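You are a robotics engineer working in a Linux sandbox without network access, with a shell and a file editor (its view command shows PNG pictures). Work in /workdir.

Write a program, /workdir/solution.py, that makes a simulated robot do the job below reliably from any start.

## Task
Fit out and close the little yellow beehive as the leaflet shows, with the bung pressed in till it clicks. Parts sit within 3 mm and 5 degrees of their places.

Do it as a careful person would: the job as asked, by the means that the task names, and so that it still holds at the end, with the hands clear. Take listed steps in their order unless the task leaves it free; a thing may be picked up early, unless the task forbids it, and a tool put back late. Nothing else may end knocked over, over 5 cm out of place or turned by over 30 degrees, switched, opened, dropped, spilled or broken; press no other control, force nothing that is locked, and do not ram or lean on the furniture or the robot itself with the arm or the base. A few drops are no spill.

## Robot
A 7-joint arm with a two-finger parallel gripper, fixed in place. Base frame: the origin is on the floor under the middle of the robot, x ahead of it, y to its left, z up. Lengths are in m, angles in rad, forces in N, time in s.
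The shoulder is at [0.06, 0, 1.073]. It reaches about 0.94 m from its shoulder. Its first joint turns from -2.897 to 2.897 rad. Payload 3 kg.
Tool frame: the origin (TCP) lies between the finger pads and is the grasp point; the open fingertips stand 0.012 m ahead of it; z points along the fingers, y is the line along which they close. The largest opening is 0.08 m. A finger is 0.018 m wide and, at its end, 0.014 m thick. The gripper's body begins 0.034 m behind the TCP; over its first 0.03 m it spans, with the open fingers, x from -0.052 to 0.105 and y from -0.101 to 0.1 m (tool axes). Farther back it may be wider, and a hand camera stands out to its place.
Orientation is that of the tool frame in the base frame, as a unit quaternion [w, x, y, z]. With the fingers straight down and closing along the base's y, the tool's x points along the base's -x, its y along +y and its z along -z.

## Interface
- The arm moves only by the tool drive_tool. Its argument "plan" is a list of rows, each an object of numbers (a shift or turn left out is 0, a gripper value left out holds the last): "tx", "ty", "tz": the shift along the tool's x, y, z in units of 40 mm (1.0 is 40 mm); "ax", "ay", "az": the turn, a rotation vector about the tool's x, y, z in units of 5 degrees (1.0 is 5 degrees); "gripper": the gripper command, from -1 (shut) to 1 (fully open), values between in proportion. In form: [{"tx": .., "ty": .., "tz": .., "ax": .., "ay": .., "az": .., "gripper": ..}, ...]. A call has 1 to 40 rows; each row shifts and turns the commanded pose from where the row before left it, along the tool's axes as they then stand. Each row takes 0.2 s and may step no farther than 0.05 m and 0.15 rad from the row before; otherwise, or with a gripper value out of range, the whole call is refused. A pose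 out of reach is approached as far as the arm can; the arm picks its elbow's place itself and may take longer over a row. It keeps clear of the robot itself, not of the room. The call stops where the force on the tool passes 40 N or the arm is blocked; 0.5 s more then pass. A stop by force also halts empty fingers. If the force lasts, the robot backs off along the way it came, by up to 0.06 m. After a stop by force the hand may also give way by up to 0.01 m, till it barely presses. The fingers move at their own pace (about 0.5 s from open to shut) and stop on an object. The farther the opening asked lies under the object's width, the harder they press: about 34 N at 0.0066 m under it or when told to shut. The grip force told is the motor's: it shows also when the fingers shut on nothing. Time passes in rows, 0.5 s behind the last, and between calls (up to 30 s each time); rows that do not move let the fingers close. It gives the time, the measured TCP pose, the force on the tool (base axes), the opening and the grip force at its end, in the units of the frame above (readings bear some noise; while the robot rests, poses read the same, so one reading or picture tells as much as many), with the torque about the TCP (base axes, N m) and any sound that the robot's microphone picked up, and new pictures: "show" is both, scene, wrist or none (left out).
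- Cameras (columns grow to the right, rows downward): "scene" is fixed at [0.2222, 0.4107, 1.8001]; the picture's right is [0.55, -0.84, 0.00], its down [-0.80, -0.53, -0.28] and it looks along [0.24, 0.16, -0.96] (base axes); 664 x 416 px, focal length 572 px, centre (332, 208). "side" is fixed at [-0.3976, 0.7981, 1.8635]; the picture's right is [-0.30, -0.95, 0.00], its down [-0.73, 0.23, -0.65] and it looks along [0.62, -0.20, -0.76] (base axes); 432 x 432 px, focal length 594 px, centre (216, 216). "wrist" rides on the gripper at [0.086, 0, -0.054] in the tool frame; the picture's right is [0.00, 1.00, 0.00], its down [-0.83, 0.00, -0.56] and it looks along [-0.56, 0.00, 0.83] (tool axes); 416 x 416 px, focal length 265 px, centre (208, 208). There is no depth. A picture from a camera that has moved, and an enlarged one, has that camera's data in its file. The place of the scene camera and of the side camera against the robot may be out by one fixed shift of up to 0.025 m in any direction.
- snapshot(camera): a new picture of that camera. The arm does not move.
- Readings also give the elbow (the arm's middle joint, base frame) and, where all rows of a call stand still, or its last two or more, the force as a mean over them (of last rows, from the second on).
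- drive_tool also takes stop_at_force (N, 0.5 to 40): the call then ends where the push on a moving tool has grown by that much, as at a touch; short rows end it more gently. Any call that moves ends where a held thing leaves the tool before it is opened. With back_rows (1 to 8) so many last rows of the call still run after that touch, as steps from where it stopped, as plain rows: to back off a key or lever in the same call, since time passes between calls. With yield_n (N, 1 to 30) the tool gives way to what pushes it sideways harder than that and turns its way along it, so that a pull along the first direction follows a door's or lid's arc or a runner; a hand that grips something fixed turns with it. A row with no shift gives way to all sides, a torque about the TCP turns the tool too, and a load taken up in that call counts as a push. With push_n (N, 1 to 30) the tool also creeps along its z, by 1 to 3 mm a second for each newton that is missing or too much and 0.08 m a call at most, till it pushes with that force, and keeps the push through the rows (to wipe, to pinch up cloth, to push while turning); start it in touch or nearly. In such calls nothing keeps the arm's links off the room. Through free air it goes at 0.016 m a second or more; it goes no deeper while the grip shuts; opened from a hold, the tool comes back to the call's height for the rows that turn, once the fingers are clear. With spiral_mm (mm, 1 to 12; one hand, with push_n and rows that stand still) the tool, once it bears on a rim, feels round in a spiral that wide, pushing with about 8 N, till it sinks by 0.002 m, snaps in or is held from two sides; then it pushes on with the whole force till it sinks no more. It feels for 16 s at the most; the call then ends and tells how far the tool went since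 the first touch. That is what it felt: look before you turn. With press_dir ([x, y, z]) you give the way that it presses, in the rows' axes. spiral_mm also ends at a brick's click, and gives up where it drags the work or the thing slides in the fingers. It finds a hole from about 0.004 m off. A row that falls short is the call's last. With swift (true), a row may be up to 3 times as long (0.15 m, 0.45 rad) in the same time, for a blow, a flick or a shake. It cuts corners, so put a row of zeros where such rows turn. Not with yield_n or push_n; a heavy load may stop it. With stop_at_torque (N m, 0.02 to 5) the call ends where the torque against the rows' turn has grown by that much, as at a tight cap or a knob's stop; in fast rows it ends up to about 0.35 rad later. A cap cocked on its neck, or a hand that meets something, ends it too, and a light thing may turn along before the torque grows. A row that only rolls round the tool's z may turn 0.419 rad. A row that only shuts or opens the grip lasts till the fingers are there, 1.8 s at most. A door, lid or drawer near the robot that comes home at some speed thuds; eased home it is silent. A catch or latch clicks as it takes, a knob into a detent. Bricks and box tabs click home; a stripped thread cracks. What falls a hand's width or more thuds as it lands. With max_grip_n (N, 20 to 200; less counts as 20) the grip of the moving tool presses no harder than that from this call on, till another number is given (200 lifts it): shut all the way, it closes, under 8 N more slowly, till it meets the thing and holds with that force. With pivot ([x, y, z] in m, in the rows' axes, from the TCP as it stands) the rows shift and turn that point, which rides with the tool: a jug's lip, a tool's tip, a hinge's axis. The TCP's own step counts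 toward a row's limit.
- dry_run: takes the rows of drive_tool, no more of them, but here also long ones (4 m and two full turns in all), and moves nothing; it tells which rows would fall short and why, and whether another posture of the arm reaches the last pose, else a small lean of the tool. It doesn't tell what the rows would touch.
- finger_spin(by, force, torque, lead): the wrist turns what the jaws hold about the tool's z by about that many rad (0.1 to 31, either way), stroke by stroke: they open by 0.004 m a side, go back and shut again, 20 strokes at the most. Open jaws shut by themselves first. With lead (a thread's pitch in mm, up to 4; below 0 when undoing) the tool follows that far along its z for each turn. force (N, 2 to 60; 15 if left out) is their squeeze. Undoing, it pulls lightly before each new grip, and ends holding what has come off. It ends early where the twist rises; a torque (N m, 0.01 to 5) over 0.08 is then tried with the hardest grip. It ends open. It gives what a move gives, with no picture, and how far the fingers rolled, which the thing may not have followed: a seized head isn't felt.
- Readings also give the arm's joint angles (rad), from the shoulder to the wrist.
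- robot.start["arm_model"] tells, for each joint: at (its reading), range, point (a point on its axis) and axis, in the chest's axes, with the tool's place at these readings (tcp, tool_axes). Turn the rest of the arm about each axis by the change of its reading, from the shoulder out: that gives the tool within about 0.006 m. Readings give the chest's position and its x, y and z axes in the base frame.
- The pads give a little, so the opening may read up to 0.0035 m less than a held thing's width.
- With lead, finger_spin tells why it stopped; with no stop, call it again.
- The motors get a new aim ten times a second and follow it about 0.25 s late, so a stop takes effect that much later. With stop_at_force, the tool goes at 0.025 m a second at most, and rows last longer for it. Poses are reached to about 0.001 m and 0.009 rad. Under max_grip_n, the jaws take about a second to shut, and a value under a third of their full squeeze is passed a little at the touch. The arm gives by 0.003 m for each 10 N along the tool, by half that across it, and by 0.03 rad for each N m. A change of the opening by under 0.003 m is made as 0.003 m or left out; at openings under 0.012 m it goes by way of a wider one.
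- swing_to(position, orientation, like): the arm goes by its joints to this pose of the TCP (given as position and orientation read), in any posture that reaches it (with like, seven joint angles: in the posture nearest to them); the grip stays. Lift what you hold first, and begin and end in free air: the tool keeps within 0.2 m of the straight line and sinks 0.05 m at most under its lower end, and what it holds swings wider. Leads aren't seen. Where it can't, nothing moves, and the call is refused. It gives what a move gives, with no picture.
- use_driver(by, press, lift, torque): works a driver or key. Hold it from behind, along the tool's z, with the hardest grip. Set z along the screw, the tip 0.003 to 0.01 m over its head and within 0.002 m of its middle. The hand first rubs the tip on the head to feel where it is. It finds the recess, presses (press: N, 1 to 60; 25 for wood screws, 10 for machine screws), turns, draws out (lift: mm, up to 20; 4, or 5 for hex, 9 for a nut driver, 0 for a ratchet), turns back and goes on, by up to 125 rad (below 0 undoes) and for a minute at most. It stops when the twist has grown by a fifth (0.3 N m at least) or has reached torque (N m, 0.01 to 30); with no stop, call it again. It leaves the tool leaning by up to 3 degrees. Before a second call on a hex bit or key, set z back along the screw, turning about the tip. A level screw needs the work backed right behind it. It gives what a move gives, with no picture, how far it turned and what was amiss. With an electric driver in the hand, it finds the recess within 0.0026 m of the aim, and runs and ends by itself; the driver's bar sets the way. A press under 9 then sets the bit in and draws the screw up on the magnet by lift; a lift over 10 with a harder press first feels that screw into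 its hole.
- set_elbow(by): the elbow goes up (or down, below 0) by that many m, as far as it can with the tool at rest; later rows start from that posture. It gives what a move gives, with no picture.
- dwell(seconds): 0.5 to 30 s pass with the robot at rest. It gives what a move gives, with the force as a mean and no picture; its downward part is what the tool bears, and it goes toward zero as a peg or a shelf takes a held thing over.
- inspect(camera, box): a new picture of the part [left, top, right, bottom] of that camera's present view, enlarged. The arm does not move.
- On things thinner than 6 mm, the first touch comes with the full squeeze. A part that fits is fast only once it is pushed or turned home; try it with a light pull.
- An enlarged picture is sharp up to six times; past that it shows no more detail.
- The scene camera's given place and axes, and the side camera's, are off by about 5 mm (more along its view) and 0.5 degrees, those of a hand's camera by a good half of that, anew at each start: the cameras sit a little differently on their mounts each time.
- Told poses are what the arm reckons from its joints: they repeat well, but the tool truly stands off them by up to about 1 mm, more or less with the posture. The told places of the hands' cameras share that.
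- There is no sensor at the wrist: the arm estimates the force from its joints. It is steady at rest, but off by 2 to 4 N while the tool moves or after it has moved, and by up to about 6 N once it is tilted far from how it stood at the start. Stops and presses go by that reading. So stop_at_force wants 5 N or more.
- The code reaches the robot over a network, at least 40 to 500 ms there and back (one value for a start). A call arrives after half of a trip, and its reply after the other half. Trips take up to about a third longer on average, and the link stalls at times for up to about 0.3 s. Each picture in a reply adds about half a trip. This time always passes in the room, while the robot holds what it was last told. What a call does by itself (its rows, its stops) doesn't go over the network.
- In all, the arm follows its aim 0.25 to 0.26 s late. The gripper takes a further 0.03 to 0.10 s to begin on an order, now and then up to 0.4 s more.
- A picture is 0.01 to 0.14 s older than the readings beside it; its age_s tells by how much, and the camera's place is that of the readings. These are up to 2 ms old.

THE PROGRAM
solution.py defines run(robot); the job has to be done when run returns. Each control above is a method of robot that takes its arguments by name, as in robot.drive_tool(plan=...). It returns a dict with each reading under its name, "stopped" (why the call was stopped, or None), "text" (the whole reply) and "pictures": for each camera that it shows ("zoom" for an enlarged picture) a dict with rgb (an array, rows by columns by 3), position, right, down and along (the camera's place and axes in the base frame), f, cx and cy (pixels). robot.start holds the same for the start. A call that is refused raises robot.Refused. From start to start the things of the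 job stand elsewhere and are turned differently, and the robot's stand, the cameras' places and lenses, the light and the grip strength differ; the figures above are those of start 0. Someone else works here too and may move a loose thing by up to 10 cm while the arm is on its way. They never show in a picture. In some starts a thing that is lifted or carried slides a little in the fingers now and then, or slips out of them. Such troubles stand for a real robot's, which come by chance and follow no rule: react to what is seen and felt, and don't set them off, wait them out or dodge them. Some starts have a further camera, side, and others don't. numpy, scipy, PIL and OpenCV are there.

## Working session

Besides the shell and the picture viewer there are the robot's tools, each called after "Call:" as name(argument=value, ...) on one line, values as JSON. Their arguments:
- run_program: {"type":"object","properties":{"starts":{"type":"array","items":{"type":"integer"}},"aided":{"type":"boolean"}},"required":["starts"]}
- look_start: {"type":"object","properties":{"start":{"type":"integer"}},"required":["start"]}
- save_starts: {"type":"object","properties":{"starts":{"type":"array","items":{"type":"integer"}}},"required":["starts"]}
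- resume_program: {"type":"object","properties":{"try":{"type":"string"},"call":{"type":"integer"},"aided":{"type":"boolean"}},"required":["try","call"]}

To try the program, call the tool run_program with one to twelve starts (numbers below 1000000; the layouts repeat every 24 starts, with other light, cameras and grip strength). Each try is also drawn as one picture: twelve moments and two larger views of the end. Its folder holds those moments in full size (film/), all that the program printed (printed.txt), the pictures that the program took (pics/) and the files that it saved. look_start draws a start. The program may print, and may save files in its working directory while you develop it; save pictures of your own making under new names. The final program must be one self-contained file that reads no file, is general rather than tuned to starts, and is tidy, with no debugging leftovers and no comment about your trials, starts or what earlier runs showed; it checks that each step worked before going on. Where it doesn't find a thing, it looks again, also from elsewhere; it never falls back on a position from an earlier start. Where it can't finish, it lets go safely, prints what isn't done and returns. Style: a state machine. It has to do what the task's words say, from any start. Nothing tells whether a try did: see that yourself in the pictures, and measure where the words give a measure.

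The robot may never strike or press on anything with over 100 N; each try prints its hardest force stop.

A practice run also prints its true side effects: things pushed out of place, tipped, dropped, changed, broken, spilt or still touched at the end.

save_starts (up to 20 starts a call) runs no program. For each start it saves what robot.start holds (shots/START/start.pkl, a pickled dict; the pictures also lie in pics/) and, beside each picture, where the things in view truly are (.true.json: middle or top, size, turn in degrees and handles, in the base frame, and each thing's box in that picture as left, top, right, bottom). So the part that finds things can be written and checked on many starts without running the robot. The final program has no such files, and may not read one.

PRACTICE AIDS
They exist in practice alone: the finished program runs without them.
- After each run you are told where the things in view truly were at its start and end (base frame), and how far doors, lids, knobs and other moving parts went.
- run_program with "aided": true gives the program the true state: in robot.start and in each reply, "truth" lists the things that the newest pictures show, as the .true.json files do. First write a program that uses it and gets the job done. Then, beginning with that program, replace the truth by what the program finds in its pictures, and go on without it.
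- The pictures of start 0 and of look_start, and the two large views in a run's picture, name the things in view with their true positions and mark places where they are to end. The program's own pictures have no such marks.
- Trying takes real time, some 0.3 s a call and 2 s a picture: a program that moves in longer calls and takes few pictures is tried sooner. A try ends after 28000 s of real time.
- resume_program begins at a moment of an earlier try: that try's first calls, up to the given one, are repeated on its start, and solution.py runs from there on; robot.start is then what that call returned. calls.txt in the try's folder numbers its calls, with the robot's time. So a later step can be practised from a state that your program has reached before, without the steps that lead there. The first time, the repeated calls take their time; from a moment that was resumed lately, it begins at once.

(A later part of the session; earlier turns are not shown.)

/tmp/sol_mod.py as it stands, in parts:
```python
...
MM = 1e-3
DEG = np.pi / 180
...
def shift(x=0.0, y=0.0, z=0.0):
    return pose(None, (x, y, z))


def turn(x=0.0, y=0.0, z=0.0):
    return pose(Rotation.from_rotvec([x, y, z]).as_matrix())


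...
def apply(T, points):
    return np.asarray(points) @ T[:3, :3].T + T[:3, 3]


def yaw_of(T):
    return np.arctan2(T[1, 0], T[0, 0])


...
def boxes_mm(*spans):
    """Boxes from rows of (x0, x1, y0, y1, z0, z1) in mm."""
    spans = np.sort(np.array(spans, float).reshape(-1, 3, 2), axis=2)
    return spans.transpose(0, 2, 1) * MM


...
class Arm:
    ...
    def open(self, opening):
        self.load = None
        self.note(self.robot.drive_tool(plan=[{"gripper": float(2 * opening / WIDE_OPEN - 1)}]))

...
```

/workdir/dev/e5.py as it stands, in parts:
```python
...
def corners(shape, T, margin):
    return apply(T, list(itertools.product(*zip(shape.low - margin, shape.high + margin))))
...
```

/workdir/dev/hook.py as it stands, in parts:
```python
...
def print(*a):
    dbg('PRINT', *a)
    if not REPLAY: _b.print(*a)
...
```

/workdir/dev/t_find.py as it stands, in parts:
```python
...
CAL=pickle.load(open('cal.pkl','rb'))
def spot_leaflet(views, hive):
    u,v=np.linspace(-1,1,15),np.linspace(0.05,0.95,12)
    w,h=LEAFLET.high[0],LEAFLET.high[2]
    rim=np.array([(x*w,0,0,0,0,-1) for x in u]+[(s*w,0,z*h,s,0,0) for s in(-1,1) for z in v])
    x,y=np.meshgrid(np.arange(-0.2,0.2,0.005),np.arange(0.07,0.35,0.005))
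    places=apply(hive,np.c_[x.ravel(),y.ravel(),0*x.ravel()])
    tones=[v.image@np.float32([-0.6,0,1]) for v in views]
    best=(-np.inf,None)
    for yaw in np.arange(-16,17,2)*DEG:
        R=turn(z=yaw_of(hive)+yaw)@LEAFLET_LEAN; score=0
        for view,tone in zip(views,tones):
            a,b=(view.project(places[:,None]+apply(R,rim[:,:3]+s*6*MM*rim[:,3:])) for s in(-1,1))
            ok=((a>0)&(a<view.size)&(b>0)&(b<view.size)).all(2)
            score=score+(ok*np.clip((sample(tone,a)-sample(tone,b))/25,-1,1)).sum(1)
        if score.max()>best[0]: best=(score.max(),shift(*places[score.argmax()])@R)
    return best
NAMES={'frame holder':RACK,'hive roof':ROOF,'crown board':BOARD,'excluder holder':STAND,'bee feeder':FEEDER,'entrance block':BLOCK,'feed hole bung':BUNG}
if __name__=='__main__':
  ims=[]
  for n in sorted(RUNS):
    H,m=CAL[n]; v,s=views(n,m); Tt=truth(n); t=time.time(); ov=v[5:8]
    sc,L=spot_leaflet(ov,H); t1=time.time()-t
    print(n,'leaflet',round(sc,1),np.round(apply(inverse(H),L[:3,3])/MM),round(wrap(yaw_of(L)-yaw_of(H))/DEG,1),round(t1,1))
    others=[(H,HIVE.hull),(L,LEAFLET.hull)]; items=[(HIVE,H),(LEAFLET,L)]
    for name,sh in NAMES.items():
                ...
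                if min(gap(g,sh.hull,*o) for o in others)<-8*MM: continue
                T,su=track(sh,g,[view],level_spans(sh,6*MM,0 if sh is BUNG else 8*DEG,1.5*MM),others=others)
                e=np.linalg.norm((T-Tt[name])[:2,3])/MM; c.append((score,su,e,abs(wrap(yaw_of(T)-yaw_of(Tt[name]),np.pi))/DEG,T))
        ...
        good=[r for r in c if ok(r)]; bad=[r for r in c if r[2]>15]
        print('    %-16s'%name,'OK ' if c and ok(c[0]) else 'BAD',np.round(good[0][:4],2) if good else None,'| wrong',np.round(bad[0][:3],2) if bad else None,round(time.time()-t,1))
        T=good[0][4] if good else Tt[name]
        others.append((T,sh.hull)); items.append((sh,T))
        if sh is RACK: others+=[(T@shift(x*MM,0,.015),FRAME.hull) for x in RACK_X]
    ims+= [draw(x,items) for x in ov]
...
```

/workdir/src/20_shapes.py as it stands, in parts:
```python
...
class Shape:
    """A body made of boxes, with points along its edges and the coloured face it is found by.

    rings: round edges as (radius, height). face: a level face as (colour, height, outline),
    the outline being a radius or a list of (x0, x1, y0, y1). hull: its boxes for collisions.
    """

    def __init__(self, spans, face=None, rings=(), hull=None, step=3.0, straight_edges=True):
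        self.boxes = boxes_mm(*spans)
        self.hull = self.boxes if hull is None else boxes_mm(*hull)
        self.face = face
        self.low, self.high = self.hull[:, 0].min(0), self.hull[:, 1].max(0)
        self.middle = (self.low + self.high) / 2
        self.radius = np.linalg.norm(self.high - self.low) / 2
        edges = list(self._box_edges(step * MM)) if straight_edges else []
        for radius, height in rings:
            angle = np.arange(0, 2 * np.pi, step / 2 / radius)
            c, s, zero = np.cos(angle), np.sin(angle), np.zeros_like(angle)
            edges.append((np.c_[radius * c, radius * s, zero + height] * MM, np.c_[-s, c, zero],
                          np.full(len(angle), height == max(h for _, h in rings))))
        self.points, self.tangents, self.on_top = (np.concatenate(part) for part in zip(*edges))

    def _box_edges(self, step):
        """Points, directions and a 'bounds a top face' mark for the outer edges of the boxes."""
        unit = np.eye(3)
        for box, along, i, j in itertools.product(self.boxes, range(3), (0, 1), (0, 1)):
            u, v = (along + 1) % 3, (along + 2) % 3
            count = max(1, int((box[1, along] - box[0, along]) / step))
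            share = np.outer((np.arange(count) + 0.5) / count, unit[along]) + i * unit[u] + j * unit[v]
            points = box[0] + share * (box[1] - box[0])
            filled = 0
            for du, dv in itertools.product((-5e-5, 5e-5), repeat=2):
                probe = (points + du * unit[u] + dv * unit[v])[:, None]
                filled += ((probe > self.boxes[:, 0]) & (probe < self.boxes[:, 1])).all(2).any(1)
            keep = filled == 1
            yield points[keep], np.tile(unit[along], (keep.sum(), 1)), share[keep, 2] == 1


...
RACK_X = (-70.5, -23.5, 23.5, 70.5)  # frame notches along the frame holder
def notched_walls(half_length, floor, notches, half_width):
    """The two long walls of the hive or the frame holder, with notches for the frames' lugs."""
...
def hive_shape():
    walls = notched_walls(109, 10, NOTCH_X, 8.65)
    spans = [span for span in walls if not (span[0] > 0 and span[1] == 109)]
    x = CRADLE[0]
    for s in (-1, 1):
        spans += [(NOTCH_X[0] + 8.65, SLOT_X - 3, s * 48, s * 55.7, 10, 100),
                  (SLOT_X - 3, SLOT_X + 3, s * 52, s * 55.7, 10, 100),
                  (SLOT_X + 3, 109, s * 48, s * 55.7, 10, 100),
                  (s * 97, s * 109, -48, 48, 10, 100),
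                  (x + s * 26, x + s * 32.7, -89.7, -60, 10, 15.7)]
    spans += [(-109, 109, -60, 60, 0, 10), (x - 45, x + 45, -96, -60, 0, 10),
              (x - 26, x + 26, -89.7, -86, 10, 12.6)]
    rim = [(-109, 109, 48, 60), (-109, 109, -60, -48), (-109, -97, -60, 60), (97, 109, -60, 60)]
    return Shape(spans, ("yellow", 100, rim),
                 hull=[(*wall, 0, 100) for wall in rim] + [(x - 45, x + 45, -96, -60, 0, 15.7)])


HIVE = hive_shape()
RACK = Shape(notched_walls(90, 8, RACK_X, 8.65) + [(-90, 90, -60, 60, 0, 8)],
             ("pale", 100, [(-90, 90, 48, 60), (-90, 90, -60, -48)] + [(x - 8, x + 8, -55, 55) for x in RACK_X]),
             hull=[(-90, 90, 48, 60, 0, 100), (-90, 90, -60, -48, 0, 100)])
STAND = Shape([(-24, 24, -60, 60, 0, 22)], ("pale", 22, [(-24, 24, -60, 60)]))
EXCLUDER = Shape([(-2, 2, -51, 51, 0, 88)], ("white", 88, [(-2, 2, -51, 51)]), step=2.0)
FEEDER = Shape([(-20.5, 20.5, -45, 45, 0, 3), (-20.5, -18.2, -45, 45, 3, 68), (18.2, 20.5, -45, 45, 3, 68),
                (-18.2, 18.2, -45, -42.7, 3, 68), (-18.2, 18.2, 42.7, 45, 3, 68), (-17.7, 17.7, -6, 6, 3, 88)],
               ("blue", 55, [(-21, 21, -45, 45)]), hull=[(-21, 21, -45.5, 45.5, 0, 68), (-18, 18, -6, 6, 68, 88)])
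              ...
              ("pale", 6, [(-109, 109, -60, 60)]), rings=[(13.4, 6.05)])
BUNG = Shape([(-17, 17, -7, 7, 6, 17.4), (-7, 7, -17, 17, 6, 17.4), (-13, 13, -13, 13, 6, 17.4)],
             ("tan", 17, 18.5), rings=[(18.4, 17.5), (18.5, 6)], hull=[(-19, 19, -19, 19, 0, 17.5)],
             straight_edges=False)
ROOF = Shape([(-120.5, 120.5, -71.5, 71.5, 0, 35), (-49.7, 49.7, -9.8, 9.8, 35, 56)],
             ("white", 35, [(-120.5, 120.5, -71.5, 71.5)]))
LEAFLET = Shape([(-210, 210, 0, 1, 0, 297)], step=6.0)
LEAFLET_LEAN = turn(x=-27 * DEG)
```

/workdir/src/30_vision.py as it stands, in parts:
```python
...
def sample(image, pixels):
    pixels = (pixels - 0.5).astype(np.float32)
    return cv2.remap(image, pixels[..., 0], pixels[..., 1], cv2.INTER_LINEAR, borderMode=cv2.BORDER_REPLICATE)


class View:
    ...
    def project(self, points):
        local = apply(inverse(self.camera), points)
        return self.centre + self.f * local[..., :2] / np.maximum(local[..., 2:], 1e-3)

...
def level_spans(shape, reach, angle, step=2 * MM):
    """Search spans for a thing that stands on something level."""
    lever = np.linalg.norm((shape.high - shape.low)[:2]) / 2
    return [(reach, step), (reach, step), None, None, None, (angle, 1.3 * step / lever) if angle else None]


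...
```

View /tmp/a.png

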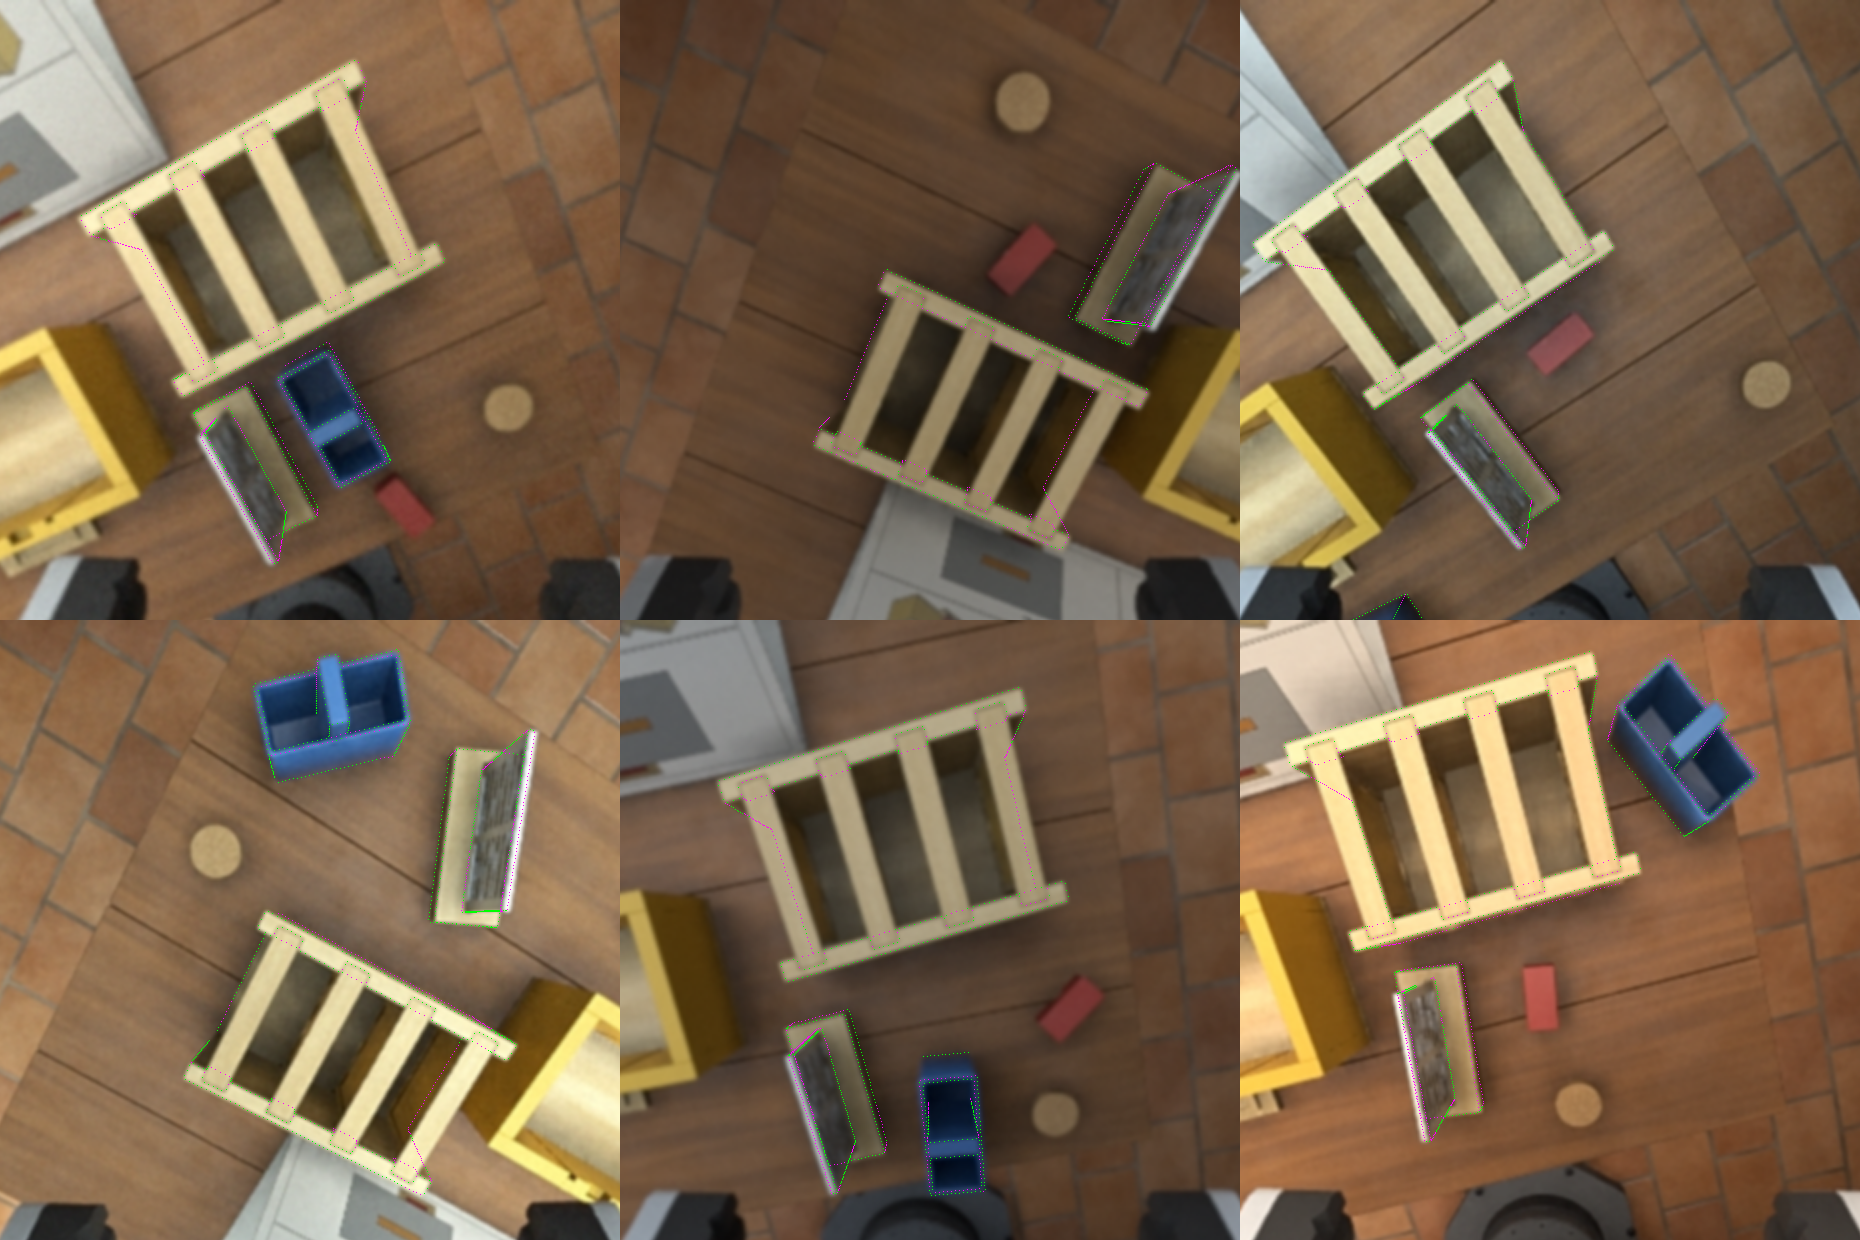

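```bash
cd /workdir; python - <<'E'
p='/workdir/src/20_shapes.py'; s=open(p).read()
s=s.replace('''the outline being a radius or a list of (x0, x1, y0, y1). hull: its boxes for collisions.
    """

    def __init__(self, spans, face=None, rings=(), hull=None, step=3.0, straight_edges=True):
        self.boxes = boxes_mm(*spans)
        self.hull = self.boxes if hull is None else boxes_mm(*hull)
        self.face = face
''','''the outline being a radius or a list of (x0, x1, y0, y1). hull: its boxes for collisions.
    blind: boxes that hide edges and have none. symmetry: how often it looks alike in a full turn.
    """

    def __init__(self, spans, face=None, rings=(), hull=None, blind=(), step=3.0, symmetry=2):
        self.boxes = boxes_mm(*spans, *blind)
        self.hull = self.boxes if hull is None else boxes_mm(*hull)
        self.face, self.symmetry = face, symmetry
''')
s=s.replace('''edges = list(self._box_edges(step * MM)) if straight_edges else []''','''edges = list(self._box_edges(boxes_mm(*spans), step * MM))''')
s=s.replace('''    def _box_edges(self, step):''','''    def corners(self, T, margin=0.0):
        return apply(T, list(itertools.product(*zip(self.low - margin, self.high + margin))))

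    def alike(self, T):
        """The poses in which it looks as it does at T."""
        return [T @ turn(z=2 * np.pi * k / self.symmetry) for k in range(self.symmetry)]

    def _box_edges(self, boxes, step):''')
s=s.replace("itertools.product(self.boxes, range(3), (0, 1), (0, 1))","itertools.product(boxes, range(3), (0, 1), (0, 1))")
s=s.replace('''+ [(x - 45, x + 45, -96, -60, 0, 15.7)])''','''+ [(x - 45, x + 45, -96, -60, 0, 15.7)], symmetry=1)''')
a=s.index('HIVE = hive_shape()'); b=s.index('EXCLUDER = Shape')
s=s[:a]+'''def rack_shape(filled):
    """The frame holder with the top bars of the frames that hang at these places."""
    walls = [(-90, 90, 48, 60), (-90, 90, -60, -48)]
    bars = [(x - 8, x + 8, -55, 55) for x in filled]
    spans = notched_walls(90, 8, [x for x in RACK_X if x not in filled], 8.65) + [(-90, 90, -60, 60, 0, 8)]
    return Shape(spans + [(*bar, 92, 99.9) for bar in bars], ("pale", 100, walls + bars),
                 hull=[(*wall, 0, 100) for wall in walls], blind=[(x - 4, x + 4, -44, 44, 15, 92) for x in filled])


HIVE = hive_shape()
STAND = Shape([(-24, 24, -60, 60, 0, 22)], ("white", 93, [(-2, 2, -51, 51)]), hull=[(-24, 24, -60, 60, 0, 22)],
              blind=[(-6, 6, -52, 52, 22, 93)])
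'''+s[b:]
a=s.index('BUNG = Shape'); b=s.index('ROOF = Shape')
s=s[:a]+'''BUNG = Shape([], ("tan", 17, 18.5), rings=[(18.4, 17.5), (18.5, 6)], hull=[(-18.5, 18.5, -18.5, 18.5, 0, 17.5)],
             blind=[(-17, 17, -7, 7, 6, 17.4), (-7, 7, -17, 17, 6, 17.4), (-13, 13, -13, 13, 6, 17.4)], symmetry=12)
'''+s[b:]
s=s.replace("step=6.0)","step=6.0, symmetry=1)")
open(p,'w').write(s)
p='/workdir/src/30_vision.py'; s=open(p).read()
s=s.rstrip('\n')+'''


def spot_leaflet(views, hive):
    """The pose behind the hive where a leaning sheet's outline best parts white from its ground, or None."""
    half_width, _, height = LEAFLET.high
    rim = np.array([(x * half_width, 0, 0, 0, 0, -1) for x in np.linspace(-1, 1, 15)]
                   + [(s * half_width, 0, z * height, s, 0, 0) for s in (-1, 1) for z in np.linspace(0.05, 0.95, 12)])
    places = apply(hive, list(itertools.product(np.arange(-0.2, 0.2, 0.005), np.arange(0.07, 0.35, 0.005), [0])))
    best, best_pose = 12.0, None
    for yaw in np.arange(-16, 17, 2) * DEG:
        R, score = turn(z=yaw_of(hive) + yaw) @ LEAFLET_LEAN, 0
        for view in views:
            tone = view.image @ np.float32([-0.6, 0, 1])
            inner, outer = (view.project(places[:, None] + apply(R, rim[:, :3] + s * 6 * MM * rim[:, 3:]))
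                            for s in (-1, 1))
            shown = ((inner > 0) & (inner < view.size) & (outer > 0) & (outer < view.size)).all(2)
            score = score + (shown * np.clip((sample(tone, inner) - sample(tone, outer)) / 25, -1, 1)).sum(1)
        if score.max() > best:
            best, best_pose = score.max(), shift(*places[score.argmax()]) @ R
    return best_pose


'''
open(p,'w').write(s)
E
cd dev; python - <<'E'
s=open('t_find.py').read()
a=s.index('def spot_leaflet'); b=s.index('NAMES=')
s=s[:a]+'RACK=rack_shape(RACK_X)\n'+s[b:]
s=s.replace("sc,L=spot_leaflet(ov,H)","sc=0;L=spot_leaflet(ov,H)")
s=s.replace("level_spans(sh,6*MM,0 if sh is BUNG else 8*DEG,1.5*MM)","level_spans(sh,*{id(BUNG):(6*MM,0,1.5*MM),id(FEEDER):(18*MM,45*DEG,2*MM)}.get(id(sh),(10*MM,10*DEG,2*MM)))")
s=s.replace("        if sh is RACK:","        if sh is STAND: others.append((T@shift(z=.005),EXCLUDER.hull))\n        if sh is RACK:")
s=s.replace("        print('    %-16s'","        if name in('frame holder','excluder holder','bee feeder'): print('    %-16s'").replace("print(n,'leaflet'","0 and print(n,'leaflet'").replace("'    %-16s'%name","n,'%-16s'%name")
open('t_find.py','w').write(s)
E
python t_find.py | sort -k2,2 -s
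```

```text
0 bee feeder       OK  [0.78 0.57 0.56 2.19] | wrong [ 0.68  0.26 37.27] 1.5
2 bee feeder       OK  [0.83 0.75 0.52 0.11] | wrong [  0.62   0.14 144.6 ] 1.1
4 bee feeder       OK  [0.67 0.67 0.77 1.8 ] | wrong [  0.71   0.36 554.45] 1.5
5 bee feeder       OK  [0.76 0.56 0.98 2.25] | wrong [ 0.74  0.34 37.17] 1.6
7 bee feeder       OK  [0.86 0.53 1.71 1.69] | wrong None 0.9
9 bee feeder       OK  [0.63 0.68 0.89 0.01] | wrong [  0.61   0.38 381.96] 1.6
11 bee feeder       OK  [0.81 0.63 1.78 0.82] | wrong [  0.64   0.24 585.94] 1.2
25 bee feeder       OK  [0.88 0.86 0.48 0.63] | wrong [  0.71   0.39 560.02] 1.5
27 bee feeder       OK  [0.81 0.57 1.17 1.48] | wrong None 1.2
30 bee feeder       OK  [0.81 0.58 0.6  0.42] | wrong [ 0.75  0.46 34.78] 1.4
32 bee feeder       OK  [0.73 0.8  0.81 0.69] | wrong [  0.7    0.34 539.92] 1.7
34 bee feeder       BAD None | wrong [  0.68   0.45 668.84] 1.5
0 excluder holder  OK  [0.88 1.   1.12 0.51] | wrong [  0.58   0.29 167.79] 1.0
2 excluder holder  OK  [0.79 1.   0.54 0.16] | wrong [  0.6    0.34 195.28] 0.9
4 excluder holder  OK  [0.91 1.   0.74 0.43] | wrong [ 0.7   0.53 18.65] 1.1
5 excluder holder  OK  [0.86 1.   1.36 0.33] | wrong [  0.7    0.44 408.3 ] 1.0
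7 excluder holder  OK  [0.79 1.   0.82 0.73] | wrong [ 0.55  0.84 72.36] 1.0
9 excluder holder  OK  [0.88 1.   2.56 0.07] | wrong [  0.6    0.55 398.5 ] 1.0
11 excluder holder  OK  [0.88 1.   1.55 0.05] | wrong [  0.56   0.81 412.09] 1.0
25 excluder holder  OK  [0.86 1.   1.08 0.18] | wrong [  0.6    0.88 293.99] 1.0
27 excluder holder  OK  [0.91 0.99 1.41 0.12] | wrong [  0.63   0.42 102.22] 1.0
30 excluder holder  OK  [0.88 1.   0.86 0.12] | wrong [  0.6    0.55 283.7 ] 1.0
32 excluder holder  OK  [0.88 1.   1.47 0.26] | wrong [ 0.63  0.35 46.17] 0.9
34 excluder holder  OK  [0.87 1.   1.66 0.56] | wrong [  0.64   0.42 503.7 ] 0.9
0 frame holder     OK  [0.88 0.92 0.73 0.31] | wrong [ 0.7   0.71 46.3 ] 1.6
2 frame holder     OK  [0.89 0.89 0.36 0.11] | wrong [ 0.72  0.69 46.97] 1.5
4 frame holder     OK  [0.87 0.93 0.35 0.05] | wrong [ 0.69  0.69 46.78] 1.5
5 frame holder     OK  [0.88 0.89 1.3  0.34] | wrong [ 0.69  0.64 46.4 ] 1.6
7 frame holder     OK  [0.89 0.94 0.78 0.06] | wrong [ 0.71  0.66 46.39] 1.6
9 frame holder     OK  [0.86 0.94 0.28 0.04] | wrong [ 0.72  0.69 47.22] 1.7
11 frame holder     OK  [0.88 0.89 0.7  0.38] | wrong [ 0.68  0.7  46.69] 1.5
25 frame holder     OK  [0.84 0.94 0.67 0.12] | wrong [ 0.69  0.7  46.47] 1.4
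27 frame holder     OK  [0.89 0.84 1.63 0.03] | wrong [ 0.7   0.62 45.64] 1.7
30 frame holder     OK  [0.9  0.92 0.66 0.62] | wrong [ 0.73  0.66 47.59] 1.8
32 frame holder     OK  [0.88 0.94 0.34 0.05] | wrong [ 0.66  0.72 47.1 ] 1.7
34 frame holder     OK  [0.89 0.74 2.26 0.04] | wrong [ 0.72  0.68 45.91] 1.6
```

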